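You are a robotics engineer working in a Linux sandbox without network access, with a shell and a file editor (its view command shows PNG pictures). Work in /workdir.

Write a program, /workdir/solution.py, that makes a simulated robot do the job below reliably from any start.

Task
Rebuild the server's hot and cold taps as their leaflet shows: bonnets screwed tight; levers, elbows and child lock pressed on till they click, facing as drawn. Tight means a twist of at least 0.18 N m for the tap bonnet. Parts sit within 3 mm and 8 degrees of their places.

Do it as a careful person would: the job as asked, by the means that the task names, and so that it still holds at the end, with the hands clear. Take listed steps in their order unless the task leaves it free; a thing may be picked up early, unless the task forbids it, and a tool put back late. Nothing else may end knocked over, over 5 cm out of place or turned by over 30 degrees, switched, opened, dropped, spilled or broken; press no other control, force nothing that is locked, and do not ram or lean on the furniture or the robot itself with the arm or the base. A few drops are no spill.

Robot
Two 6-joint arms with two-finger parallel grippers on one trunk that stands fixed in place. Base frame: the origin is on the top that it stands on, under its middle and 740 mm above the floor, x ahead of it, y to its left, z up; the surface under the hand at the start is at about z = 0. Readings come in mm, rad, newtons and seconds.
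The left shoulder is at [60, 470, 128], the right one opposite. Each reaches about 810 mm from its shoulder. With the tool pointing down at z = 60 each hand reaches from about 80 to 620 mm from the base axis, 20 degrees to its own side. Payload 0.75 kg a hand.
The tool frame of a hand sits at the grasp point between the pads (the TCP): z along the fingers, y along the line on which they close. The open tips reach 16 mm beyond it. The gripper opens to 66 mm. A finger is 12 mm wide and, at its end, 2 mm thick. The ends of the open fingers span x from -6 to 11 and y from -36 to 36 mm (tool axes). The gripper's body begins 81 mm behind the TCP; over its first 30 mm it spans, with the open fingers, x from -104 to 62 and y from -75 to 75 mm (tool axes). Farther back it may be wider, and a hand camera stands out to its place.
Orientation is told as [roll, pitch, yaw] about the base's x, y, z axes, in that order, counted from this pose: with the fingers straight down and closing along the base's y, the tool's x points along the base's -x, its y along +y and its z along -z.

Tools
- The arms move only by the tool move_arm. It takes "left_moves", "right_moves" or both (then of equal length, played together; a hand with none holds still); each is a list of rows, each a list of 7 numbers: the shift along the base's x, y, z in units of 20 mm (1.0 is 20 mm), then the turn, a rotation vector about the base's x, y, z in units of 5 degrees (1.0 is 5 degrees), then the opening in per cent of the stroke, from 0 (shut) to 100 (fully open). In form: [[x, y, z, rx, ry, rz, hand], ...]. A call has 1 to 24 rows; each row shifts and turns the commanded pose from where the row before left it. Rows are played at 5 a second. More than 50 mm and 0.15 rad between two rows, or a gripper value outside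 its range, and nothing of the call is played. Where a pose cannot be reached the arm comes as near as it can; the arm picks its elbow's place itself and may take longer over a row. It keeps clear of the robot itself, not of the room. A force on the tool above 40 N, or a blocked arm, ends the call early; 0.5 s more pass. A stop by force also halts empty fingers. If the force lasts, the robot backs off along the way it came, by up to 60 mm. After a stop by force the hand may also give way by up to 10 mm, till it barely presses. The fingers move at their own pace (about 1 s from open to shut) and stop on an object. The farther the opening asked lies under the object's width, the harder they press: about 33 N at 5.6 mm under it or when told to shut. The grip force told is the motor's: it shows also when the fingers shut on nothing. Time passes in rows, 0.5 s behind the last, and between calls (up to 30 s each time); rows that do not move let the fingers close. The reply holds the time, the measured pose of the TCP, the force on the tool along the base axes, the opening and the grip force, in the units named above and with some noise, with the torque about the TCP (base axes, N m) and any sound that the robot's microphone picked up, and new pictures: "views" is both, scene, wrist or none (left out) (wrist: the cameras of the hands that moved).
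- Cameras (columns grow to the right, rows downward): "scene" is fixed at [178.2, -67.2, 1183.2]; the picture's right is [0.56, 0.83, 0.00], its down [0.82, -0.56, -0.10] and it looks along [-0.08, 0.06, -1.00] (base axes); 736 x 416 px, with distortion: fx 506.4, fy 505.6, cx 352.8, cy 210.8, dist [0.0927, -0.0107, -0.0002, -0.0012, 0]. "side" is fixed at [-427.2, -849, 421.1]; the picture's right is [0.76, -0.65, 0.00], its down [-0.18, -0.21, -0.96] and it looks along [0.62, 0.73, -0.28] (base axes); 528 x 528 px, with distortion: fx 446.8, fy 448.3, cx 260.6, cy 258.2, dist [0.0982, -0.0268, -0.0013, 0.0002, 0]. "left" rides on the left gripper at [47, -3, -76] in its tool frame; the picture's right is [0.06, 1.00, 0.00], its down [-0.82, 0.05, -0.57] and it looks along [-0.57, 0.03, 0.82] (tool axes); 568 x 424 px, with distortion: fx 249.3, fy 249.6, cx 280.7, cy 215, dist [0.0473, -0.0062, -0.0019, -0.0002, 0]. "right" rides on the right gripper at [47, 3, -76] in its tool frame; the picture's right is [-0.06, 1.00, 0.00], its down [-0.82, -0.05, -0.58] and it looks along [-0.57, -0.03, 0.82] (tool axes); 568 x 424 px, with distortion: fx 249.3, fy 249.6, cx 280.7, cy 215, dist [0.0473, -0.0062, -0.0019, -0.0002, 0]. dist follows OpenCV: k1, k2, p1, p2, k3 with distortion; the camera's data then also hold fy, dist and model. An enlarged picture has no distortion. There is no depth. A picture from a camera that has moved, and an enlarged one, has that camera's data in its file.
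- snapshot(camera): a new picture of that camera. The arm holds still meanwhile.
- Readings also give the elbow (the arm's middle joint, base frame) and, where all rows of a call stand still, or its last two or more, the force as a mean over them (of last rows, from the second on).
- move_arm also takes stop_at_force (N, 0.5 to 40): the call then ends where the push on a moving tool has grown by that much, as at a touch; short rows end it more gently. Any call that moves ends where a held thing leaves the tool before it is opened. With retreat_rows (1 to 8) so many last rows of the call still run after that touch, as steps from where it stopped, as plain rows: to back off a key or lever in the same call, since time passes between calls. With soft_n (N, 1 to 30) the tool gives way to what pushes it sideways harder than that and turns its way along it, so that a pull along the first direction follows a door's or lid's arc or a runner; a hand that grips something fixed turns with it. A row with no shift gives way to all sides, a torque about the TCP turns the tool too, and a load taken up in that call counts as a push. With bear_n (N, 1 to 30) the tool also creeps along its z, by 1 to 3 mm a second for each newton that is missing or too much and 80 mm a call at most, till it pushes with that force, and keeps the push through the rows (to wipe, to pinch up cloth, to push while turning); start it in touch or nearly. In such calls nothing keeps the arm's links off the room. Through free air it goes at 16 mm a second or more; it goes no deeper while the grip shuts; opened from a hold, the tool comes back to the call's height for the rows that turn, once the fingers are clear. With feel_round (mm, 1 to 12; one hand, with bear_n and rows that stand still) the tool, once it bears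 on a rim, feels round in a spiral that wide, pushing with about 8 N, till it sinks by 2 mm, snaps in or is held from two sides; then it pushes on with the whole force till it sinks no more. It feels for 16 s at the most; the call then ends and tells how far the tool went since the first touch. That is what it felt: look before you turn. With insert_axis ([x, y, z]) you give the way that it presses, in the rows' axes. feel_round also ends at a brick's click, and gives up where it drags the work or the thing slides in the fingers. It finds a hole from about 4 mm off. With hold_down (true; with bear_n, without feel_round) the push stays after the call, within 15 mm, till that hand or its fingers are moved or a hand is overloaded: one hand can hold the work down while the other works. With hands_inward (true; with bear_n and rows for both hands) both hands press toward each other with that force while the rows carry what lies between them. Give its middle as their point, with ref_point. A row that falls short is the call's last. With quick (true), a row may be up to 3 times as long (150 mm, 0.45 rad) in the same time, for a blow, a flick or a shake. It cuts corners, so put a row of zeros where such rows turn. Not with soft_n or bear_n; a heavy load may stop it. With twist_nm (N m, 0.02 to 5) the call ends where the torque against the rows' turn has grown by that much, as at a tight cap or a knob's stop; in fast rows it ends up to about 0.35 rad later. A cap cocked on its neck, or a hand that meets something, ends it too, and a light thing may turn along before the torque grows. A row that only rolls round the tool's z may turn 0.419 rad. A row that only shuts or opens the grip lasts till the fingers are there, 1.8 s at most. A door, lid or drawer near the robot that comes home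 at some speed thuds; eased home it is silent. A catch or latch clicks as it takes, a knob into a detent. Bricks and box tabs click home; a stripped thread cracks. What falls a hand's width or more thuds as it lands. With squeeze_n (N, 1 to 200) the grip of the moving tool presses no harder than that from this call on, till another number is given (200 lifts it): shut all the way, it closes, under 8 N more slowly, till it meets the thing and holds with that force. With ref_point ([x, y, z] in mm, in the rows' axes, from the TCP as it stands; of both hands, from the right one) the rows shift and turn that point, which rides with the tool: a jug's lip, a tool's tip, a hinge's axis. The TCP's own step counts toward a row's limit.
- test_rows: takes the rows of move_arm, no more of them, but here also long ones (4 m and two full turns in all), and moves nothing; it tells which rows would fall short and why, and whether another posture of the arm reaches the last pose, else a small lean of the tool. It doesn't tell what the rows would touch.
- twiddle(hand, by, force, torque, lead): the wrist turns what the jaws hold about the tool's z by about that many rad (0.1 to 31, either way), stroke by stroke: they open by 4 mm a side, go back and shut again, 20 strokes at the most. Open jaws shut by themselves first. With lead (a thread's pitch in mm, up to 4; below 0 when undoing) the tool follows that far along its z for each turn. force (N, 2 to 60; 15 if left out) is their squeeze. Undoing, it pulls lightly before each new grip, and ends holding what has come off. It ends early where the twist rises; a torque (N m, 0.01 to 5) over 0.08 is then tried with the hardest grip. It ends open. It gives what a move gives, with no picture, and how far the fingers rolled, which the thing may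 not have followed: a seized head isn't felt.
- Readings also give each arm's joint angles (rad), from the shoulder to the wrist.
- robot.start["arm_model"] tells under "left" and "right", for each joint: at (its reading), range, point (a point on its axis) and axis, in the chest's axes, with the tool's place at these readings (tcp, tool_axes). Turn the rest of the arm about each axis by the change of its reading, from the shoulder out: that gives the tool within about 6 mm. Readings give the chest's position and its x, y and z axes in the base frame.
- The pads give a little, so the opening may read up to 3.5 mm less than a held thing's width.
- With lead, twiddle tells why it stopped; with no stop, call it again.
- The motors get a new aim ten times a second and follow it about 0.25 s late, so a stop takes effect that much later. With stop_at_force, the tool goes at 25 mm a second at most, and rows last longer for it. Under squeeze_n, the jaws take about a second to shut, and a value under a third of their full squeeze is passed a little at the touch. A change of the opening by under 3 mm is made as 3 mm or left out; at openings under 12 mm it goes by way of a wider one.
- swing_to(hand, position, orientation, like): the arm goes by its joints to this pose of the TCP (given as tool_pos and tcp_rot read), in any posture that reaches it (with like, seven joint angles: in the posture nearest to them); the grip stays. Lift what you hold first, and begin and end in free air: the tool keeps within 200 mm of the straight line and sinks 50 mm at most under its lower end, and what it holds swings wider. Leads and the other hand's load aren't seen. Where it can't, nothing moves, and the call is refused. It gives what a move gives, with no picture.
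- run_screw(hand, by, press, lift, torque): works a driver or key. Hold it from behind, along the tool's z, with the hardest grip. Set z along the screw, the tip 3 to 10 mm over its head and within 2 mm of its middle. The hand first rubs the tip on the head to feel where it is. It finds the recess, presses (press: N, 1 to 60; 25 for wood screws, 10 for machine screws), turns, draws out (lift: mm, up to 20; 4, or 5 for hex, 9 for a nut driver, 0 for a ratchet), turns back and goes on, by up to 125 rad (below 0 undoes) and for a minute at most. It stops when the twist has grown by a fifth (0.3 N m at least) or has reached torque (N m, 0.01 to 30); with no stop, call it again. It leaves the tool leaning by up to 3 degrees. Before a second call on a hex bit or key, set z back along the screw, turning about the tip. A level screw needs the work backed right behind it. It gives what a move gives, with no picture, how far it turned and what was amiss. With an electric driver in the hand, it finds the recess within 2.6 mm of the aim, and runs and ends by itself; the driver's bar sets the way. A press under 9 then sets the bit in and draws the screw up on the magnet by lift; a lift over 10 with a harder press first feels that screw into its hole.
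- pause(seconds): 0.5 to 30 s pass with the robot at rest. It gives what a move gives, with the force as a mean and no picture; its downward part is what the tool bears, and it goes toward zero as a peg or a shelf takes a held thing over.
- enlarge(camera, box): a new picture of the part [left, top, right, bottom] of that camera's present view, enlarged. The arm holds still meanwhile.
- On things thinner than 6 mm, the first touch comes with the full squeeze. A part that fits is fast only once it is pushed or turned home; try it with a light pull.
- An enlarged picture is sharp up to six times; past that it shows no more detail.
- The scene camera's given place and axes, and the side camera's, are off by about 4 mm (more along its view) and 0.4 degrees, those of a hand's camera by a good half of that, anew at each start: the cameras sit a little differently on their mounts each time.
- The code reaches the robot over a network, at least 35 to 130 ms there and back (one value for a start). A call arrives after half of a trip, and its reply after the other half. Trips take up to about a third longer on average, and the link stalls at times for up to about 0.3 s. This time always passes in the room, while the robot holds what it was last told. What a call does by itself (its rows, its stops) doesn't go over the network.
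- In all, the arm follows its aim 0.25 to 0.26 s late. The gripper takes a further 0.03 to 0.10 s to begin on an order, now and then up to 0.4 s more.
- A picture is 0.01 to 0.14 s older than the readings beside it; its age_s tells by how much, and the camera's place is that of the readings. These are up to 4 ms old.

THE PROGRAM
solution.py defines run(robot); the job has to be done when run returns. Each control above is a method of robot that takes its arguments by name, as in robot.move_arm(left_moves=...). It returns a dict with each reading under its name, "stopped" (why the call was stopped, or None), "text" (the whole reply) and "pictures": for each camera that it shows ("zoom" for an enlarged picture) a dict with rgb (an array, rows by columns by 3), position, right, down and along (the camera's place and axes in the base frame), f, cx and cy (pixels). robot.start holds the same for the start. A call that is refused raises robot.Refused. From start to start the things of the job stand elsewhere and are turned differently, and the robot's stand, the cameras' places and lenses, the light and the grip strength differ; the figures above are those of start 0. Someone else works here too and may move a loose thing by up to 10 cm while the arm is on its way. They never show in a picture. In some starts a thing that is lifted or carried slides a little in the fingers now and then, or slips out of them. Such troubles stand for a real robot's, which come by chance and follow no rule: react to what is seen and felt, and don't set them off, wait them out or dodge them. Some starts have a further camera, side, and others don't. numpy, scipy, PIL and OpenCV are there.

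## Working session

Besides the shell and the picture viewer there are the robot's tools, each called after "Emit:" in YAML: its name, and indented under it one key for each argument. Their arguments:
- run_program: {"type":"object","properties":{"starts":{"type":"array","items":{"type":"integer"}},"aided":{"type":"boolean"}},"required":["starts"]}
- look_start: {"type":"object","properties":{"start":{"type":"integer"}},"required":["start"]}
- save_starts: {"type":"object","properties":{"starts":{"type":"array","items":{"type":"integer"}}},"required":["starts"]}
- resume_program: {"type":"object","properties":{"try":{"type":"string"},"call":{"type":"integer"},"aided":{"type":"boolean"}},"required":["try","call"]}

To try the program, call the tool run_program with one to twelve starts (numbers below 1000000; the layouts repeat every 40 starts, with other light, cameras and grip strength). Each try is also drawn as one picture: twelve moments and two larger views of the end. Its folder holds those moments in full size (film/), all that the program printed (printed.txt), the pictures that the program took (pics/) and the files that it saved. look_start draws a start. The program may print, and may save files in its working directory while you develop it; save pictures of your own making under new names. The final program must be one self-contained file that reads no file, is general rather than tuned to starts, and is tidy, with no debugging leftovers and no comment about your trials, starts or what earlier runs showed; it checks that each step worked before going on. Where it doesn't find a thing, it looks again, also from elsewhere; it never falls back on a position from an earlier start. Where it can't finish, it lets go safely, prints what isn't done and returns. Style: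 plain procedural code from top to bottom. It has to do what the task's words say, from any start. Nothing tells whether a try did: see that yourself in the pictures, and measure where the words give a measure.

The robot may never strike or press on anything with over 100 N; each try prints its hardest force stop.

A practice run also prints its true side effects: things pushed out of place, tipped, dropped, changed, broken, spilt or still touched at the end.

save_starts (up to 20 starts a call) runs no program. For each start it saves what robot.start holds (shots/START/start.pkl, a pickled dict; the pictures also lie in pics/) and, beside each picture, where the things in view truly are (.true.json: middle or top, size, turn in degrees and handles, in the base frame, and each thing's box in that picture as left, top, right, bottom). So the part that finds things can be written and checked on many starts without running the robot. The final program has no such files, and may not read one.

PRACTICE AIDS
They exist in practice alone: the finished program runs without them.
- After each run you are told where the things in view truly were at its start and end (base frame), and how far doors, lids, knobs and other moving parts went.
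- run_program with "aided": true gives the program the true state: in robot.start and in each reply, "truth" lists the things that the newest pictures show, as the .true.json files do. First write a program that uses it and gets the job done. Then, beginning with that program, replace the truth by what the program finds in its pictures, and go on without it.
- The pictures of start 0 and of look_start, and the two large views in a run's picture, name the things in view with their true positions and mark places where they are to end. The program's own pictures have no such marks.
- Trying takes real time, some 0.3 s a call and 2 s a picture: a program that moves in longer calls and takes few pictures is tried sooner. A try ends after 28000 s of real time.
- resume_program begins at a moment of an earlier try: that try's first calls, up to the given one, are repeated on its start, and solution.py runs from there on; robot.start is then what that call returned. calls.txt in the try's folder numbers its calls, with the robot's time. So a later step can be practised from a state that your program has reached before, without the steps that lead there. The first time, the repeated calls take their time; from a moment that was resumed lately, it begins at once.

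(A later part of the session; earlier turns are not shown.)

```bash
cd /workdir && cat src/f_*.py src/g_*.py src/i_*.py
```

```text
# ------------------------------------------------------------------------------- calibration

def measure_mount(arm, view):
    """Sets the camera's place on the hand by where it sees the finger tips."""
    view.pose, view.mask = arm.given_mount, np.zeros_like(view.mask)
    shape = [drawn(points) for points in finger_points(FINGER_EDGE, arm.width)]
    tips = frame((0, 0, 16))
    _, shift = best_shift(view, shape, np.eye(4), view.f / 10, view.f / 249, 1.0)
    found = fit(view, shape, np.eye(4), tips, (5, 5, 5, 0.2, 0.2, 0.2),
                swung(view, np.eye(4), tips[:3, 3], shift), step=0.7)
    if found.quality > 0.6:
        arm.mount = inv(found.pose) @ arm.given_mount
    return found.quality > 0.6


def unit_corners(job):
    return apply(job.unit, [(x, y, z) for x in (-40, 96) for y in (-120, 120) for z in (0, 80)])


def pointing(arm, target, lean, roll, in_tool):
    """The tool leaning away from the shoulder, with a target at some place in its frame."""
    outward = heading(target - arm.shoulder)
    pose = frame(target, (0, 0, outward)) @ frame(degrees=(0, -lean, 0))
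    return pose @ frame(degrees=(0, 0, roll)) @ pose_of(FINGERS_DOWN, 0) @ frame(-np.array(in_tool))


def sight_unit(job, arm, first):
    """Where the hand's camera sees the tap unit, with the weights of that measurement."""
    view = hand_view(job, arm, None if first else unit_corners(job))
    about = job.unit @ UNIT_MIDDLE
    trials = []
    for roll in (-6, -3, 0, 3, 6) if first else (0,):
        pose = about @ frame(degrees=(0, 0, roll)) @ inv(UNIT_MIDDLE)
        score, shift = best_shift(view, UNIT, pose, 70 if first else 30, 2, 3.0)
        trials.append((score, swung(view, pose, about[:3, 3], shift)))
    start = max(trials, key=lambda trial: trial[0])[1]
    found = fit(view, UNIT, start, start @ UNIT_MIDDLE, (20, 20, 20, 5, 5, 5), step=1.5)
    if found.quality < 0.5 or found.count < 200:
        return None
    floor = np.diag(np.r_[[0.4] * 3, np.radians([0.1] * 3)] ** 2)
    return Record(arm=arm, reading=arm.q - arm.offsets,
                  seen=inv(arm.pose) @ found.pose @ UNIT_MIDDLE,
                  weights=inv(np.linalg.cholesky(4 * found.covariance + floor)))


def adjust(job, sightings, rough):
    """Finds the joint offsets and the unit's pose that explain all sightings best."""
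    def unpack(x):
        return x[:12].reshape(2, 6), rough @ motion(np.r_[x[12:14], 0, 0, 0, x[14]])

    def misfit(x):
        offsets, pose = unpack(x)
        errors = [x / np.r_[np.radians([1.2, 1.2, 1.2, 3, 3, 3] * 2), 8, 8, 0.01]]
        for s in sightings:
            tool = tool_pose(s.arm, s.reading + offsets[HANDS.index(s.arm.hand)])
            errors.append(s.weights @ six_of(inv(pose @ UNIT_MIDDLE) @ tool @ s.seen))
        return np.concatenate(errors)

    solved = least_squares(misfit, np.zeros(15), loss="soft_l1", f_scale=2.0, x_scale="jac")
    offsets, job.unit = unpack(solved.x)
    for arm, found in zip(job.arms, offsets):
        arm.offsets = found
    take_readings(job, job.reply)
    return solved.fun[15:].reshape(-1, 6)


def calibrate(job):
    """Each arm looks at the tap unit from several sides."""
    rough, sightings = job.unit, []
    for arm in job.arms:
        take_turn(job, arm)
        count = 0
        for lean, roll, distance in [(20, 0, 135), (5, 40, 120), (35, 0, 110), (5, -40, 120),
                                     (25, 25, 160), (25, -25, 160), (10, 0, 180)]:
            middle = (job.unit @ UNIT_MIDDLE)[:3, 3]
            q = joints_for(arm, np.array([pointing(arm, middle, lean + more, roll, (15, 0, distance))
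                                          for more in range(0, 40, 5)]))
            q = q[in_range(arm, q) & (q[:, 2] > 0.55) & (clearance(job, arm, q, STROKE) > 20)]
            if count == 4 or not len(q) or not travel(job, arm, q[0], STROKE):
                continue
            sighting = sight_unit(job, arm, count == 0)
            if sighting:
                sightings.append(sighting)
                adjust(job, sightings, rough)
                count += 1
        if count < 2:
            return False
    return True



# ----------------------------------------------------------------------------------- finding

RESTING, PERCHED = (4, 4, 0.8, 0.6, 0.6, 4), (4, 4, 3, 8, 8, 8)


def thing(name, pose, quality=1.0, doubt=3.0):
    """side: the tap that it is on; doubt: the margin that the arms keep; near: seen from close by;
    spread: how far a new fit may move it."""
    return Record(kind=name, pose=pose, quality=quality, doubt=doubt, side=None, near=False,
                  spread=RESTING)


def place_of(part):
    return apply(part.pose, middle_of(SHAPES[part.kind]))


def loose(job, name):
    return [part for part in job.things if part.kind == name and part.side is None]


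def forget(job, gone):
    job.things = [part for part in job.things if not any(part is other for other in gone)]


def fitted_pieces(job, without=None):
    return [piece for part in job.things if part.side is not None and part is not without
            for piece in placed(SHAPES[part.kind], part.pose)]


def block_pieces(job):
    return [piece for block in loose(job, "block") for piece in placed(SHAPES["block"], block.pose)]


def floor_at(job, point):
    """The height of the top, plate or block under a point."""
    slabs = placed(UNIT[1:2], job.unit) + [p for p in block_pieces(job) if p.form == "box"]
    return max([0.0] + [2 * slab.half[2] for slab in slabs
                        if distance_to(slab, np.r_[point[:2], slab.half[2]]) < 0])


def resting(name, rest):
    """A part's pose at rest on the origin, with its middle straight above that."""
    turn = pose_of(Rotation.from_euler("XYZ", rest, degrees=True).as_matrix(), 0)
    middle = apply(turn, middle_of(SHAPES[name]))
    return frame((-middle[0], -middle[1], -heights_of(SHAPES[name], turn)[0])) @ turn


def coloured(view, name):
    """Which pixels have a part's colour; grey takes on some of a picture's strong tint."""
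    light, a, b = np.moveaxis(view.lab, 2, 0)
    tint = max(np.median(np.hypot(a, b)[::8, ::8]) / 38, 1) if KINDS[name].grey else 1
    values = np.dstack([light, np.hypot(a, b) / tint, np.degrees(np.arctan2(b, a)) % 360])
    return np.any([((values >= limits[:, 0]) & (values <= limits[:, 1])).all(2)
                   for limits in KINDS[name].colour], 0)


def colour_share(view, name, pose, screens=()):
    """How much of a part has its colour, as far as it is in sight."""
    points = apply(pose, inner_points(SHAPES[name]))
    points = points[in_sight(view, points) & ~hidden_by(screens, points, view.pose[:3, 3])]
    x, y = np.round(pixels(view, points)).astype(int).T
    return float(coloured(view, name)[y, x].mean()) if len(points) else 0.0


def mask_points(view, points, margin):
    """Ignores the convex hull of some points, widened by a margin in mm."""
    points = points[apply(inv(view.pose), points)[:, 2] > 40]
    if len(points):
        mask_out(view, points, margin * scale_at(view, points.mean(0)))


def colour_outside(view, name, pose):
    """The share of the pixels of a part's colour that lie outside its outline."""
    covered = Record(**{**vars(view), "mask": view.mask.copy()})
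    for piece in placed(SHAPES[name], pose):
        mask_points(covered, hull_points(piece), 1)
    right = coloured(view, name)
    return np.sum(right & (covered.mask == 0)) / (np.sum(right & (view.mask == 0)) + 1)


def mask_robot(job, view):
    for piece in robot_body(job):
        mask_points(view, hull_points(piece), 10)
    for arm in job.arms:
        pose, elbow, wrist = arm_links(arm, arm.q)
        joints = [arm.shoulder, elbow, wrist, apply(pose, (0, 0, -100)), pose[:3, 3]]
        links = list(zip(joints, joints[1:], (70, 50, 55, 60)))
        for a, b, radius in links[:1 if norm(view.pose[:3, 3] - pose[:3, 3]) < 100 else 4]:
            mask_points(view, np.linspace(a, b, 8), radius)


def mask_known(job, view):
    """Ignores the robot, the leaflet and what stands on the unit's plate."""
    mask_robot(job, view)
    pieces = solid(placed(UNIT[:1] + UNIT[2:], job.unit)) + fitted_pieces(job)
    for piece in pieces + [placed(SHAPES["leaflet"], b.pose)[0] for b in loose(job, "leaflet")]:
        mask_points(view, hull_points(piece), 1.5)


def within_reach(job, points):
    away = np.min([norm((points - arm.shoulder)[..., :2], axis=-1) for arm in job.arms], 0)
    return (away < 660) & (points[..., 0] > -140) & (np.abs(points[..., 1]) < 580)


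def footprint(name):
    return norm(np.ptp(inner_points(SHAPES[name])[:, :2], axis=0))


def likely_pixels(job, view, name):
    """Pixels over the top where there are edges of a part's colour, the likeliest first."""
    scale = scale_at(view, on_plane(view, np.array(view.size) / 2, 0))
    shrink = max(1, round(scale / 1.8))
    edges = np.maximum(edge_responses(view, shrink), 0).max(0)
    right, masked = (cv2.resize(x, edges.shape[::-1], interpolation=cv2.INTER_NEAREST)
                     for x in (coloured(view, name).astype(np.uint8), view.mask))
    size, near = footprint(name) * scale / shrink, np.ones((5, 5), np.uint8)
    signs = edges * cv2.dilate(right, near) * (cv2.dilate(masked, near) == 0)
    signs = cv2.GaussianBlur(signs, (0, 0), 0.3 * size)
    around = cv2.dilate(signs, np.ones((int(0.6 * size) * 2 + 1,) * 2, np.uint8))
    y, x = np.nonzero((signs >= around) & (signs > 0.012))
    peaks = shrink * np.c_[x, y][np.argsort(-signs[y, x])]
    return [peak for peak in peaks if within_reach(job, on_plane(view, peak, 10))][:10]


def coils_near(view, point):
    """The pixel and the heading of a lying spring, told by the stripes of its coils, or None."""
    x, y = np.meshgrid(*[np.arange(-24, 24, 0.5)] * 2)
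    u = pixels(view, point + np.stack([x, y, 0 * x], -1)).astype(np.float32)
    light = cv2.remap(view.rgb, u, None, cv2.INTER_LINEAR, None, cv2.BORDER_REPLICATE).mean(2)
    light -= cv2.GaussianBlur(light, (0, 0), 3)
    unrest = np.sqrt(cv2.GaussianBlur(light ** 2, (0, 0), 7)) + 8
    turns, stripes = np.radians(np.arange(0, 180, 4)), []
    for turn in turns:
        phase = (x * np.cos(turn) + y * np.sin(turn)) * 2 * np.pi / COIL_PITCH
        wave = cv2.GaussianBlur(np.dstack([light * np.cos(phase), light * np.sin(phase)]), (0, 0), 7)
        stripes.append(norm(wave, axis=2) * (np.hypot(x, y) < 14))
    k, i, j = np.unravel_index(np.argmax(stripes), np.shape(stripes))
    return (u[i, j], np.degrees(turns[k])) if stripes[k][i, j] > 0.36 * unrest[i, j] else None


def share_in_sight(view, part):
    return in_sight(view, apply(part.pose, inner_points(SHAPES[part.kind]))).mean()


def identify(job, view, name, pixel, rest, floor=None):
    """A part that rests in a certain way near some pixel, or None."""
    shape, at_rest, place = SHAPES[name], resting(name, rest), on_plane(view, pixel, 11)
    turns = (0,) if KINDS[name].round and rest[1] == 0 else range(0, 360, 12)
    reach, coiled = 6 + 0.45 * footprint(name), name == "spring" and rest == LYING
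    if coiled:
        coils = coils_near(view, place)
        if coils is None:
            return None
        pixel, turns, reach = coils[0], coils[1:], 3
    middle = apply(at_rest, middle_of(shape))[2]
    floor = floor or floor_at(job, on_plane(view, pixel, middle + 4))
    foot = on_plane(view, pixel, floor + middle)[:2]
    poses = [frame((*foot, floor), (0, 0, turn)) @ at_rest for turn in turns]
    grain = max(0.8, 1.2 / scale_at(view, place)) * (1 + (len(poses) > 1))
    screens = [p for p in block_pieces(job) if name != "ring" and distance_to(p, place) < 50]
    found = locate(view, shape, poses, reach, grain, (4, 4, 0.7, 1, 1, 2 if coiled else 7), screens)
    part = thing(name, found.pose, found.quality + 0.15 * coiled)
    if rest not in KINDS[name].rests[:KINDS[name].usual]:
        part.quality *= 0.87
    if part.quality > 0.5 and share_in_sight(view, part) > 0.6 and (
            colour_share(view, name, part.pose, screens) > (0.25 if name == "spring" else 0.45)):
        return part
    return None


def identify_ring(job, view, pixel):
    """A ring lies on a block's pedestal, or else lower. Notes that block."""
    ring = identify(job, view, "ring", pixel, UPRIGHT, PEDESTAL[2])
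    if ring:
        centre = ring.pose[:3, 3]
        poses = [frame(centre, (0, 0, turn)) @ frame(-PEDESTAL) for turn in range(0, 360, 5)]
        found = locate(view, SHAPES["block"], poses, 3, 2.0, (3, 3, 0.5, 0.3, 0.3, 3),
                       placed(SHAPES["ring"], ring.pose))
        if found.quality > 0.36 and found.count > 120:
            note(job, thing("block", found.pose, found.quality * min(found.count / 250, 1), 0.5))
        if any(norm(apply(block.pose, PEDESTAL) - centre) < 12 for block in loose(job, "block")):
            return ring
    ring = max(filter(None, [ring, identify(job, view, "ring", pixel, UPRIGHT)]),
               key=lambda ring: ring.quality, default=None)
    return ring and thing("ring", ring.pose, 0.8 * ring.quality)


def note(job, part):
    """Adds a find, unless something that fits better is known to lie there."""
    def same_place(other):
        gap = norm((place_of(other) - place_of(part))[:2])
        if other.kind == part.kind:
            return gap < (0.7 * footprint(part.kind) if part.kind in KINDS else 60)
        return gap < 10 and other.kind in KINDS and part.kind in KINDS

    rivals = [other for other in job.things if other.side is None and same_place(other)]
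    if all(part.quality > other.quality for other in rivals):
        forget(job, rivals)
        job.things.append(part)


def wanted(job, name):
    """The taps that still lack a part of some kind."""
    served = [part.side for part in job.things if part.kind == name]
    return [side for side in KINDS[name].sides if side not in served]


def scan(job, view):
    """Notes the loose parts in a picture. A kind that was dropped may lie in any way."""
    mask_known(job, view)
    finds = [identify_ring(job, view, pixel) for pixel in likely_pixels(job, view, "ring")]
    for name, spec in KINDS.items():
        if name != "ring" and wanted(job, name):
            rests = spec.rests if name in job.dropped else spec.rests[:spec.usual]
            finds += [identify(job, view, name, pixel, rest)
                      for pixel in likely_pixels(job, view, name) for rest in rests]
    for part in sorted(filter(None, finds), key=lambda part: -part.quality):
        if share_in_sight(view, part) > 0.5:
            if any(norm(place_of(part) - place) < 12 for place in job.found_empty):
                part.quality = 0.5
            part.near = norm(place_of(part) - view.pose[:3, 3]) < 280
            part.quality += 0.2 * part.near
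            note(job, part)
            for piece in placed(SHAPES[part.kind], part.pose):
                mask_points(view, hull_points(piece), 2)


# --------------------------------------------------------------------------------- searching

SURE = 0.66


def scene_view(job, window=None):
    """The scene camera's picture, or a part of it, with that camera's place corrected."""
    if window is None:
        picture = job.robot.snapshot(camera="scene")["pictures"]["scene"]
    else:
        picture = job.robot.enlarge(camera="scene", box=window)["pictures"]["zoom"]
    return make_view(picture, job.scene_shift @ camera_pose(picture))


def find_unit(job, view):
    poses = [frame((x, y, 0), (0, 0, turn))
             for x in (120, 260, 400) for y in (-130, 0, 130) for turn in range(-16, 17, 8)]
    found = locate(view, UNIT, poses, 90, 3, (15, 15, 0.1, 0.01, 0.01, 5), keep=4)
    if found.quality > 0.55 and found.count > 200:
        job.unit = found.pose


def find_leaflet(job, view):
    poses = [frame((x, y, 0), (0, 0, turn))
             for x in (400, 520) for y in (-150, 0, 150) for turn in range(-15, 16, 3)]
    found = locate(view, SHAPES["leaflet"], poses, 90, 6, (15, 15, 0.1, 0.01, 0.01, 5), keep=5)
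    if found.quality > 0.65 and found.count > 50:
        forget(job, loose(job, "leaflet"))
        job.things.append(thing("leaflet", found.pose, doubt=10))


def find_fixtures(job):
    """Finds the tap unit and the leaflet roughly: from above, or else with the hands' cameras."""
    for arm in [None] + job.arms:
        if arm:
            take_turn(job, arm)
            travel(job, arm, drawn_in(arm, -0.8 * arm.side))
        view = hand_view(job, arm) if arm else scene_view(job)
        if job.unit is None:
            find_unit(job, view)
        if not loose(job, "leaflet"):
            find_leaflet(job, view)
        if job.unit is not None and loose(job, "leaflet"):
            break
    return job.unit is not None


def align_scene(job):
    """Corrects the scene camera's place by the tap unit, which the arms have measured."""
    view = scene_view(job)
    found = locate(view, UNIT, [job.unit], 25, 2, (15, 15, 5, 0.5, 0.5, 2))
    if found.quality > 0.55:
        job.scene_shift = job.unit @ inv(found.pose)
        view.pose = job.scene_shift @ view.pose
        find_leaflet(job, view)
    return view


def go_look(job, arm, point, distance, anew=False):
    """Brings the open hand's camera to where it has a free sight of a point and round it; anew:
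    from another side."""
    take_turn(job, arm)
    poses = np.array([pointing(arm, point, lean, roll, (12, 0, distance))
                      for lean in range(-30, 46, 15) for roll in range(-150, 151, 30)])
    q = joints_for(arm, poses)
    turn = np.abs(q[:, 5] - arm.q[5])
    costs = posture_costs(job, arm, poses, poses, STROKE) + 0.3 * turn + 6 * anew * (turn < 1.3)
    if point[2] < MANIFOLD_Z:
        costs = with_sight(job, costs, poses @ arm.mount, point, 16)
    return costs.min() < np.inf and travel(job, arm, q[costs.argmin()], STROKE)


def look_closer(job, part, arm=None):
    """Replaces a find by what a close picture shows there."""
    place = place_of(part)
    arm = arm or nearest_arm(job, place)
    arrived = go_look(job, arm, place, 100)
    forget(job, [part])
    if arrived:
        scan(job, hand_view(job, arm, round_about(place, 65)))
    if not any(norm(place_of(other) - place) < 20 for other in loose(job, part.kind)):
        job.found_empty.append(place)


def table_spots(job):
    """Points on the top where a part may lie."""
    spots = np.array([(x, y, 10.0) for x in range(-120, 630, 30) for y in range(-540, 541, 30)])
    free = within_reach(job, spots)
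    for piece in robot_body(job) + placed(UNIT[:1], job.unit):
        free &= distance_to(piece, spots) > 4
    for leaflet in loose(job, "leaflet"):
        x, y, _ = apply(inv(leaflet.pose), spots).T
        free &= (x < 0) | (np.abs(y) > 215)
    return spots[free]


def unseen_in(view, spots):
    seen = [in_sight(view, spots + offset) for offset in round_about(np.zeros(3), 12)]
    return spots[~np.all(seen, 0)]


def missing(job, names):
    return [name for name in names
            if sum(part.quality > SURE for part in loose(job, name)) < len(wanted(job, name))]


def search(job, names, everywhere):
    """Looks for parts of some kinds: from above, then with the hands, either where that view is
    blocked or everywhere."""
    for arm in job.arms:
        park(job, arm)
    spots = unseen = table_spots(job)
    size, u = np.array(job.scene.size), pixels(job.scene, spots)
    for corner in np.ndindex(4, 4):
        low = np.array(corner) / 3 * 0.7 * size
        if ((u > low) & (u < low + 0.3 * size)).all(1).sum() > 3:
            view = scene_view(job, [int(x) for x in np.r_[low, low + 0.3 * size]])
            scan(job, view)
            unseen = unseen_in(view, unseen)
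    for name in names:
        for part in likeliest(job, name):
            if part.quality <= SURE:
                look_closer(job, part)
    unseen = spots if everywhere else unseen
    while len(unseen) and missing(job, names):
        crowd = (norm(unseen[:, None] - unseen, axis=2) < 80).sum(1)
        spot = unseen[np.argmax(crowd * np.exp(-norm(unseen - job.unit[:3, 3], axis=1) / 120))]
        arm = nearest_arm(job, spot)
        if go_look(job, arm, spot, 150):
            view = hand_view(job, arm, round_about(spot, 100))
            scan(job, view)
            unseen = unseen_in(view, unseen)
        unseen = unseen[norm(unseen - spot, axis=1) > 50]
    job.dropped.update(missing(job, names))
    for name in KINDS:
        surplus = sorted(loose(job, name), key=lambda part: -part.quality)[len(wanted(job, name)):]
        forget(job, [part for part in surplus if part.quality < 0.75])
```

```bash
cd /workdir && cat src/h_*.py src/j_*.py
```

```text
# ---------------------------------------------------------------------------------- planning

ROOM_FOR_FINGERS = 9.0
RELAY_COST = 3.0


def seat_of(job, name, side, height=None, turn=0):
    """The pose of a fitted part, or of one held over its place."""
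    spec = KINDS[name]
    height = spec.seat if height is None else height
    return job.unit @ frame((spec.x, side * TAP_Y, height), (0, 0, turn))


def nearest_arm(job, point):
    return min(job.arms, key=lambda arm: norm(point - arm.shoulder))


def cheapest(plans):
    return min(plans, key=lambda plan: plan.cost, default=Record(cost=np.inf))


def imagined(job, things):
    return Record(**{**vars(job), "things": things})


def posture_costs(job, arm, poses, starts, width, without=(), load=()):
    """How awkward it is to come down to some tool poses; infinite where it can't be done."""
    low, high = joints_for(arm, poses), joints_for(arm, starts)
    costs = np.full(len(poses), np.inf)
    ok = in_range(arm, low) & in_range(arm, high) & (high[:, 2] > 0.42)
    if ok.any():
        low, high = low[ok], high[ok]
        room = clearance(job, arm, np.vstack(np.linspace(low, high, 4)), width, without, load)
        room = room.reshape(4, -1)
        lean = angle_between(poses[ok, :3, 2], [0, 0, -1])
        cost = ((lean / 35) ** 2 + (low[:, 5] / 2.2) ** 2 + (low[:, 3] / 1.0) ** 2
                + (np.maximum(0.8 - high[:, 2], 0) / 0.3) ** 2 + np.maximum(low[:, 4] - 1.95, 0) * 3
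                + (np.maximum(low[:, 2] - 2.5, 0) / 0.2) ** 2 * (0.5 + lean / 20)
                + 1.5 * np.exp(-room[:3].min(0).clip(-2) / 3) + 1.5 * np.exp(-room[3].clip(0) / 6)
                + 3 * np.maximum(-room.min(0), 0))
        costs[ok] = np.where(room.min(0) > -1.5, cost, np.inf)
    for failed, penalty in job.failed_grips:
        apart = six_of(inv(failed) @ poses)
        costs += penalty * ((norm(apart[:, :3], axis=1) < 12) & (norm(apart[:, 3:], axis=1) < 0.4))
    return costs


def hover_height(part, grip):
    """How far over a grip the hand stops to look: clear of any part that may stand there."""
    top = heights_of(SHAPES[part.kind], part.pose)[1]
    return max(top + 25, 62) - apply(part.pose @ grip, PINCH)[2]


def ways_to_pick(job, arm, part, slants=(0,)):
    """The grips that an arm can take on a part, as tool poses in its frame, the cheapest first."""
    ways, leans = [], np.arange(-180, 180, 7.5)
    from_above = pose_of(FINGERS_DOWN, 0) @ frame(-PINCH)
    leaning = np.array([frame(degrees=(0, lean, 0)) for lean in leans])
    for rank, way in enumerate(KINDS[part.kind].holds):
        options = []
        for start in way.frames:
            for slant in slants if abs((part.pose @ start)[2, 1]) < 0.2 else ():
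                grips = start @ leaning @ frame(degrees=(slant, 0, 0)) @ from_above
                options += [Record(grip=grip, width=way.width, sort=(rank, lean, slant))
                            for grip, lean in zip(grips, leans) if (part.pose @ grip)[2, 2] < -0.55]
        if options:
            poses = part.pose @ np.array([option.grip for option in options])
            costs = posture_costs(job, arm, poses, lifted(poses, hover_height(part, options[0].grip)),
                                  way.width + ROOM_FOR_FINGERS, [part])
            for option, cost in zip(options, costs):
                option.cost = cost + way.cost + abs(option.sort[2]) / 5
            ways += [option for option in options if option.cost < np.inf]
    return sorted(ways, key=lambda way: way.cost)


def with_sight(job, costs, cameras, point, radius):
    """Adds to the cheaper costs for what the unit or the robot's body hides round a point."""
    screens, around = placed(UNIT, job.unit) + robot_body(job), round_about(point, radius)[[0, 1, 3, 4]]
    seeing = np.full(len(costs), np.inf)
    for i in np.argsort(costs):
        if costs[i] < seeing.min():
            seeing[i] = costs[i] + 1.5 * hidden_by(screens, around, cameras[i, :3, 3]).sum()
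    return seeing


def target_of(poses, above, extra, lean=65, side=None, yielding=(), hooked=None):
    """Poses to which a part may be brought, those from which it comes, and their extra costs.
    lean: the most that the tool may lean; side: the tap; yielding: things that may be brushed;
    hooked: the spring into which a stem is put."""
    return Record(poses=poses, above=above, extra=np.array(extra), lean=lean, side=side,
                  yielding=list(yielding), hooked=hooked)


def goal_costs(job, arm, part, grip, width, target):
    grip = grip @ KINDS[part.kind].cant
    poses = target.poses @ grip
    if target.hooked:
        load = covering_balls(placed(SHAPES[part.kind], inv(grip)), 0.5)
        costs = posture_costs(job, arm, poses, target.above @ grip, width, [part, target.hooked], load)
        costs = with_sight(job, costs + target.extra, poses @ arm.mount, place_of(target.hooked), 5)
    else:
        costs = posture_costs(job, arm, poses, target.above @ grip, width + KINDS[part.kind].opens,
                              [part] + target.yielding) + target.extra
    return np.where(angle_between(poses[:, :3, 2], [0, 0, -1]) < target.lean, costs, np.inf)


def plan_move(job, arm, part, ways, target, *further):
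    """The best of some grips with which the arm can bring a part to a target, and further ones."""
    best, tried = Record(cost=np.inf), set()
    for way in ways:
        if way.cost + target.extra.min() >= best.cost:
            break
        if not (KINDS[part.kind].round and way.sort in tried):
            tried.add(way.sort)
            cost = way.cost + sum(goal_costs(job, arm, part, way.grip, way.width, each).min()
                                  for each in (target, *further))
            best = cheapest([best, Record(cost=cost, arm=arm, part=part, way=way, target=target)])
    return best


def tap_target(job, name, side):
    """The poses in which a part may be let go on its tap; a wrong heading costs extra."""
    spec, turns = KINDS[name], np.arange(-180, 180, 15)
    poses = np.array([seat_of(job, name, side, spec.let_go, turn) for turn in turns])
    return target_of(poses, lifted(poses, spec.clear + 14 - spec.let_go),
                     np.where(spec.round | (turns == 0), 0, 1.5 + np.abs(turns) / 90), spec.lean, side,
                     [part for part in job.things if name == "ring" and part.side == side])


def plan_fitting(job, part, side):
    target = tap_target(job, part.kind, side)
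    return cheapest(plan_move(job, arm, part, ways_to_pick(job, arm, part), target)
                    for arm in job.arms)


def free_spots(job, part, side):
    """A few places on the top, well apart, where a part for some tap can be put down."""
    spots = np.array([(x, y, 0.0) for x in range(0, 460, 20) for y in range(-340, 341, 20)])
    room = np.min([distance_to(piece, spots + [0, 0, height]) for height in (5, 100)
                   for piece, _ in obstacles(job, [part])], 0) - footprint(part.kind) / 2
    far = [norm((spots - nearest_arm(job, place).shoulder)[:, :2], axis=1)
           for place in (place_of(part), seat_of(job, part.kind, side)[:3, 3])]
    costs = np.maximum(np.abs(np.array(far) - 380) - 90, 0).sum(0) + 3 * np.maximum(70 - room, 0)
    chosen = []
    for i in np.argsort(costs):
        if room[i] > 25 and len(chosen) < 3 and all(norm(spots[i] - s) > 90 for s in chosen):
            chosen.append(spots[i])
    return chosen


def onward_cost(job, part, side):
    """What it takes to go on from a pose: to fit the part, or else to stand it upright first."""
    halfway = [way.cost + RELAY_COST + 4 for arm in job.arms for way in ways_to_pick(job, arm, part)
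               if way.grip[2, 2] < -0.62 and part.pose[2, 2] < 0.5]
    return min([plan_fitting(job, part, side).cost, 20] + halfway)


def plan_relay(job, part, side):
    """Where to put a part down so that it can be fitted, or stood upright, more easily."""
    name, best, spots = part.kind, Record(cost=np.inf), free_spots(job, part, side)
    ways = [ways_to_pick(job, arm, part) for arm in job.arms]
    if not any(ways):
        ways = [ways_to_pick(job, arm, part, (-20, -10, 10, 20)) for arm in job.arms]
    others = imagined(job, [other for other in job.things if other is not part])
    rests = sorted(KINDS[name].rests, key=lambda rest: -(resting(name, rest)[2] @ part.pose[2]))
    for rest in sorted(rests, key=lambda rest: rest != UPRIGHT) if spots and any(ways) else ():
        poses, extra = [], []
        if best.cost < 16 or resting(name, rest)[2, 2] < -0.5:
            continue
        for spot in spots if rest == UPRIGHT else spots[:1]:
            for turn in range(0, 360, 30):
                poses.append(frame(spot, (0, 0, turn)) @ resting(name, rest))
                if turn == 0 or not (rest == UPRIGHT and KINDS[name].round):
                    onward = onward_cost(others, thing(name, poses[-1]), side)
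                extra.append(RELAY_COST + onward)
        target = target_of(np.array(poses), lifted(np.array(poses), 40), extra)
        best = cheapest([best] + [plan_move(job, arm, part, own, target)
                                  for arm, own in zip(job.arms, ways)])
    return best


def shut_in(job, spring):
    """Whether a spring stands under a tap, or so near the unit that the fingers hardly get at it."""
    if spring.pose[2, 2] < 0.9:
        return False
    way_up = place_of(spring) + np.outer(np.arange(10, 70, 5), [0, 0, 1])
    stems = [thing("stem", seat_of(job, "stem", side), doubt=0.5) for side in (HOT, COLD)]
    ways = [way for arm in job.arms for way in ways_to_pick(imagined(job, stems), arm, spring)]
    return cheapest(ways).cost > 5 or any(distance_to(piece, way_up).min() < 7.5
                                          for piece in solid(placed(UNIT, job.unit)))


def plan_hooking(job, spring):
    """How to put a stem's end into a spring, at a slant where there is no room above it."""
    poses, extra = [], []
    for tilt, way in [(0, 0)] + [(t, w) for t in (12, 24, 34) for w in np.radians(range(0, 360, 30))]:
        slanted = frame(spring.pose[:3, 3] + [0, 0, 12], tilt * np.array([np.cos(way), np.sin(way), 0]))
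        poses += [slanted @ frame((0, 0, tilt / 10 - 6), (0, 0, turn)) for turn in range(0, 360, 30)]
        extra += [tilt / 15] * 12
    target = target_of(np.array(poses), np.array(poses) @ frame((0, 0, 75)), extra, hooked=spring)
    onward = tap_target(job, "stem", wanted(job, "stem")[0])
    return cheapest(
        plan_move(job, arm, stem, [way for way in ways_to_pick(job, arm, stem) if way.sort[0] == 1
                                   and abs(way.sort[1]) < 31], target, onward)
        for stem in likeliest(job, "stem") for arm in job.arms)


def likeliest(job, name):
    return sorted(loose(job, name), key=lambda part: -part.quality)[:len(wanted(job, name))]


def choose_plan(job, name):
    """The next move for the parts of one kind: which of them goes to which tap, and how."""
    sides = wanted(job, name)
    for spring in likeliest(job, "spring") if name == "stem" else ():
        plan = plan_hooking(job, spring) if shut_in(job, spring) else cheapest([])
        if plan.cost < np.inf:
            return plan
    pairings = [[(part, side, plan_fitting(job, part, side))
                 for part, side in zip(likeliest(job, name), order)]
                for order in (sides, sides[::-1])[:len(sides)]]
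    pairing = min(pairings, key=lambda pairs: sum(min(plan.cost, 12) for _, _, plan in pairs))
    for part, side, plan in sorted(pairing, key=lambda pair: pair[2].cost):
        if plan.cost > RELAY_COST + 1:
            plan = cheapest([plan, plan_relay(job, part, side)])
        if plan.cost < np.inf:
            return plan
    return None


# ---------------------------------------------------------------------------------- handling

def miss(arm, goal):
    """How far the pinch lies from where it should: across, and up or down."""
    error = apply(arm.pose, PINCH) - apply(goal, PINCH)
    return norm(error[:2]), abs(error[2])


def settle(job, arm, goal, across=0.7, along=1.2):
    """Corrects the tool's place a few times. Tells whether it ends at least fairly near."""
    for _ in range(5):
        if np.less(miss(arm, goal), (across, along)).all() or not glide(job, arm, goal, 6.0):
            break
    return np.less(miss(arm, goal), (across + 1.5, along + 2)).all()


def withdraw(job, arm, height=35):
    glide(job, arm, lifted(arm.pose, height), 8)
    if not arm.order_known:
        renew_order(job, arm)


def look_at_part(job, arm, part, reach, in_front=()):
    """Fits a loose part anew in a close picture. Tells whether it is still there."""
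    shape, middle = SHAPES[part.kind], place_of(part)
    view = hand_view(job, arm, round_about(middle, footprint(part.kind) / 2 + 15 + reach))
    screens = solid(placed(UNIT, job.unit)) + fitted_pieces(job) + list(in_front)
    screens += block_pieces(job) if part.kind != "ring" else []
    found = locate(view, shape, [part.pose], reach, 0.6, part.spread, screens)
    if found.quality < 0.7:
        poses = [lifted(part.pose, height) for height in (-7, -3.5, 3.5, 7)]
        other = locate(view, shape, poses, reach, 0.6, np.maximum(part.spread, (0, 0, 2.5, 1, 1, 0)),
                       screens, keep=4)
        found = other if other.quality > found.quality + 0.12 else found
    if found.quality < (0.3 if colour_share(view, part.kind, found.pose, screens) > 0.2 else 0.55):
        return False
    part.pose = found.pose
    return True


def held_shape(arm, plan):
    """Rubber is flattened between the fingers."""
    share = min(arm.width / plan.way.width, 1.0) if KINDS[plan.part.kind].soft else 1.0
    flatten = inv(plan.held) @ np.diag([1, max(share, 0.85), 1, 1]) @ plan.held
    return placed(SHAPES[plan.part.kind], flatten)


def look_in_hand(job, plan, more=()):
    """Fits the held part anew: it may have slid between the pads, or swung about them.
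    Returns the picture, which also shows some more points, or None if the part is gone."""
    arm, part = plan.arm, plan.part
    shape, about = held_shape(arm, plan), arm.pose @ frame(PINCH)
    points = apply(arm.pose @ plan.held, inner_points(SHAPES[part.kind]))
    view = hand_view(job, arm, np.vstack([points, round_about(about[:3, 3], 28), *more]))
    scale, widths = scale_at(view, about[:3, 3]), (5, 4, 2.5, 1.5, 1, 1)
    found = fit(view, shape, arm.pose @ plan.held, about, (1, 0.3, 1.5, 1.5, 3, 1.5), None, widths, 0.6)
    if found.quality < 0.72 * plan.quality:
        trials, merit = [], max(found.quality + 0.08, 0.42)
        for angle in range(-32, 33, 8):
            for depth in (-5, 0, 5):
                pose = about @ frame((0, 0, depth), (0, angle, 0)) @ frame(-PINCH) @ plan.held
                score, shift = best_shift(view, shape, pose, 4 * scale, max(1, round(scale / 2)), 1.0)
                trials.append((score, swung(view, pose, about[:3, 3], shift)))
        for _, pose in sorted(trials, key=lambda trial: -trial[0])[:3]:
            other = fit(view, shape, pose, about, (2, 0.6, 2.5, 2, 5, 2), None, widths, 0.6)
            moved = six_of(inv(plan.held) @ inv(arm.pose) @ other.pose)
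            worth = other.quality - 0.2 * norm(moved[3:]) - 0.012 * norm(moved[:3])
            if worth > merit:
                found, merit = other, worth
    if found.quality < 0.35 or arm.width < 0.4 * plan.way.width:
        return None
    plan.held, plan.quality = inv(arm.pose) @ found.pose, (plan.quality + found.quality) / 2
    return view


def close_on(job, plan):
    """Shuts the fingers on the part, which centres it between them."""
    arm, part = plan.arm, plan.part
    shut(job, arm, KINDS[part.kind].squeeze)
    plan.held, plan.quality = inv(arm.pose) @ part.pose, 0.75
    plan.held[1, 3] -= apply(plan.held @ plan.way.grip, PINCH)[1]


def pick(job, plan):
    """Takes up a part. Tells whether it is in the hand."""
    arm, part, way = plan.arm, plan.part, plan.way
    take_turn(job, arm)
    hover = hover_height(part, way.grip)
    top = heights_of(SHAPES[part.kind], part.pose)[1] - apply(part.pose @ way.grip, PINCH)[2]
    plan.start = part.pose @ way.grip
    done = travel(job, arm, joints_for(arm, lifted(plan.start, hover)), way.width + ROOM_FOR_FINGERS)
    for height, reach in ((top + 8, 12), (1.5, 4)):
        if done and not look_at_part(job, arm, part, reach):
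            job.failed_grips.append((plan.start, 2))
            part.near = False
            withdraw(job, arm, 15)
            return False
        plan.start = part.pose @ way.grip
        done = done and glide(job, arm, lifted(plan.start, height), 6)
    if not (done and settle(job, arm, plan.start)):
        job.failed_grips.append((plan.start, 4 if done else 20))
        part.near = False
        withdraw(job, arm, hover)
        return False
    close_on(job, plan)
    forget(job, [part])
    for height, step in ((12, 3), (hover, 8)):
        glide(job, arm, lifted(plan.start, height), step)
    if look_in_hand(job, plan):
        return True
    job.failed_grips.append((plan.start, 4))
    put_back(job, plan)
    return False


def put_back(job, plan):
    """Lets go of whatever is in the hand where the part was taken up, and counts it as lost."""
    arm, part = plan.arm, plan.part
    if arm.width > 1.5:
        above = lifted(plan.start, hover_height(part, plan.way.grip))
        if norm(miss(arm, above)) < 10 or travel(job, arm, joints_for(arm, above), load=load_of(plan)):
            glide(job, arm, lifted(plan.start, 3), 5, free=False)
    set_grip(job, arm, plan.way.width + ROOM_FOR_FINGERS)
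    withdraw(job, arm)
    job.dropped.add(part.kind)
    job.things.append(thing(part.kind, part.pose))


def load_of(plan):
    return covering_balls(placed(SHAPES[plan.part.kind], plan.held), 3)


def carry(job, plan):
    """Brings the held part over its target. Returns the pose that it is to get, or None."""
    arm, target = plan.arm, plan.target
    for _ in range(4):
        held = plan.held
        costs = goal_costs(job, arm, plan.part, inv(held), arm.width, target)
        if costs.min() == np.inf:
            break
        goal = target.poses[costs.argmin()]
        above = target.above[costs.argmin()] @ inv(held) @ KINDS[plan.part.kind].cant
        arrived = travel(job, arm, joints_for(arm, above), load=load_of(plan))
        plan.view = look_in_hand(job, plan, [round_about(goal[:3, 3], 70)])
        if plan.view is None:
            break
        if arrived and norm(six_of(inv(held) @ plan.held)[3:]) < 0.12:
            return goal
    return None


def unit_shift(job, view, point, screens=()):
    """The small motion by which a picture shows the unit off its place, near some point."""
    found = fit(view, UNIT, job.unit, frame(point), (3, 3, 1.5, 0.4, 0.4, 0.4),
                screens=fitted_pieces(job) + list(screens))
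    return found.pose @ inv(job.unit) if found.quality > 0.35 else np.eye(4)


def stir_down(job, arm, start, goal, radius, rows=20):
    """Lowers the tool in small circles, so that the held part's edge doesn't stick on a rim."""
    share = np.arange(1, rows + 1) / rows
    angle, size = np.arange(rows) * 2 * np.pi / 5, radius * np.minimum(1, 2 * (1 - share))
    places = start[:3, 3] + np.outer(share, goal[:3, 3] - start[:3, 3])
    places[:, :2] += size[:, None] * np.c_[np.cos(angle), np.sin(angle)]
    path = joints_for(arm, pose_of(np.tile(goal[:3, :3], (rows, 1, 1)), places))
    return follow(job, arm, path, free=False)


def insert(job, plan, goal):
    """Lowers the held part onto its tap, aiming by what the hand's camera shows."""
    arm, spec, point = plan.arm, KINDS[plan.part.kind], goal[:3, 3]

    def aim(height):
        screens = placed(SHAPES[plan.part.kind], arm.pose @ plan.held)
        lead = spec.lead * unit(np.cross(arm.pose[:3, 1], [0, 0, -1]))
        seen = unit_shift(job, plan.view, point, screens) @ goal
        return frame(lead + [0, 0, height - spec.let_go]) @ seen @ inv(plan.held) @ spec.cant

    for height in sorted({spec.clear + 4, spec.mouth + 4}, reverse=True):
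        glide(job, arm, aim(height), 6)
        plan.view = look_in_hand(job, plan, [round_about(point, 40)])
        if plan.view is None:
            withdraw(job, arm)
            return False
    start = aim(spec.mouth + 1.5)
    glide(job, arm, start, 3)
    settle(job, arm, start, 0.5, 1.5)
    end = lifted(start, spec.let_go - spec.mouth - 1.5)
    if spec.stir:
        stir_down(job, arm, start, end, spec.stir)
    else:
        glide(job, arm, end, 1)
        settle(job, arm, end, 0.45, 0.9)
    plan.part.pose = arm.pose @ plan.held
    set_grip(job, arm, max(arm.width, plan.way.width) + spec.opens)
    withdraw(job, arm)
    return True


def put_down(job, plan, goal):
    arm, part, pose = plan.arm, plan.part, goal @ inv(plan.held)
    glide(job, arm, lifted(pose, 6), 6)
    settle(job, arm, lifted(pose, 6), 2, 1.5)
    glide(job, arm, lifted(pose, -0.5), 1.5, free=False)
    set_grip(job, arm, plan.way.width + ROOM_FOR_FINGERS + 4)
    withdraw(job, arm, 45)
    job.dropped.add(part.kind)
    job.things.append(thing(part.kind, goal))


def way_out(job, plan, spring):
    """The level shift that takes a hooked spring to where there is the most room round it."""
    arm, angles = plan.arm, np.radians(range(0, 360, 10))
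    shifts = np.vstack([far * np.c_[np.cos(angles), np.sin(angles), 0 * angles] for far in (25, 40, 55)])
    ends, load = place_of(spring) + shifts, covering_balls(placed(SHAPES["stem"], plan.held), 1.5)
    rooms = [clearance(job, arm, joints_for(arm, straight(arm.pose, frame(shift) @ arm.pose, 5)),
                       arm.width, [spring], load).min() for shift in shifts]
    free = np.min([distance_to(piece, ends + [0, 0, height])
                   for piece, _ in obstacles(job, [spring]) for height in (40, 70)], 0)
    plate = placed(UNIT, job.unit)[1]
    beyond = (np.abs(apply(inv(plate.at), ends)) - plate.half)[:, :2].max(1)
    merits = (np.minimum(free, 40) + 10 * np.minimum(rooms, 0) - norm(shifts, axis=1) / 10
              - np.select([beyond < -10, beyond < 14], [0, 40], 20))
    return shifts[merits.argmax()]


def hook_out(job, plan, goal):
    """Puts the held stem's end into a spring and draws that into the open."""
    arm, spring = plan.arm, plan.target.hooked
    in_spring = inv(frame(spring.pose[:3, 3])) @ goal

    def aim(back):
        return frame(spring.pose[:3, 3]) @ in_spring @ frame((0, 0, back)) @ inv(plan.held)

    found = True
    for back, reach in ((35, 8), (16, 3)):
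        glide(job, arm, aim(back), 6)
        found = found and look_in_hand(job, plan) and look_at_part(
            job, arm, spring, reach, placed(SHAPES["stem"], arm.pose @ plan.held))
    if found and settle(job, arm, aim(13), 0.5, 1.5) and glide(job, arm, aim(0), 2):
        shift = way_out(job, plan, spring)
        spring.pose = frame(shift + 2 * unit(shift)) @ spring.pose
        glide(job, arm, aim(0), 2.5)
        spring.pose = frame(-2 * unit(shift)) @ spring.pose
        glide(job, arm, aim(0), 1)
    for back, step in ((16, 2), (75, 8)):
        glide(job, arm, aim(back), step)
    spring.near = False


def move_part(job, plan):
    """Carries out a plan. Tells whether the part was let go at its target."""
    if not pick(job, plan):
        return False
    goal = carry(job, plan)
    if goal is not None and plan.target.hooked:
        hook_out(job, plan, goal)
        plan.target = tap_target(job, "stem", wanted(job, "stem")[0])
        goal = carry(job, plan)
    if goal is not None and plan.target.side is None:
        put_down(job, plan, goal)
    elif goal is None or not insert(job, plan, goal):
        put_back(job, plan)
        return False
    return True
```

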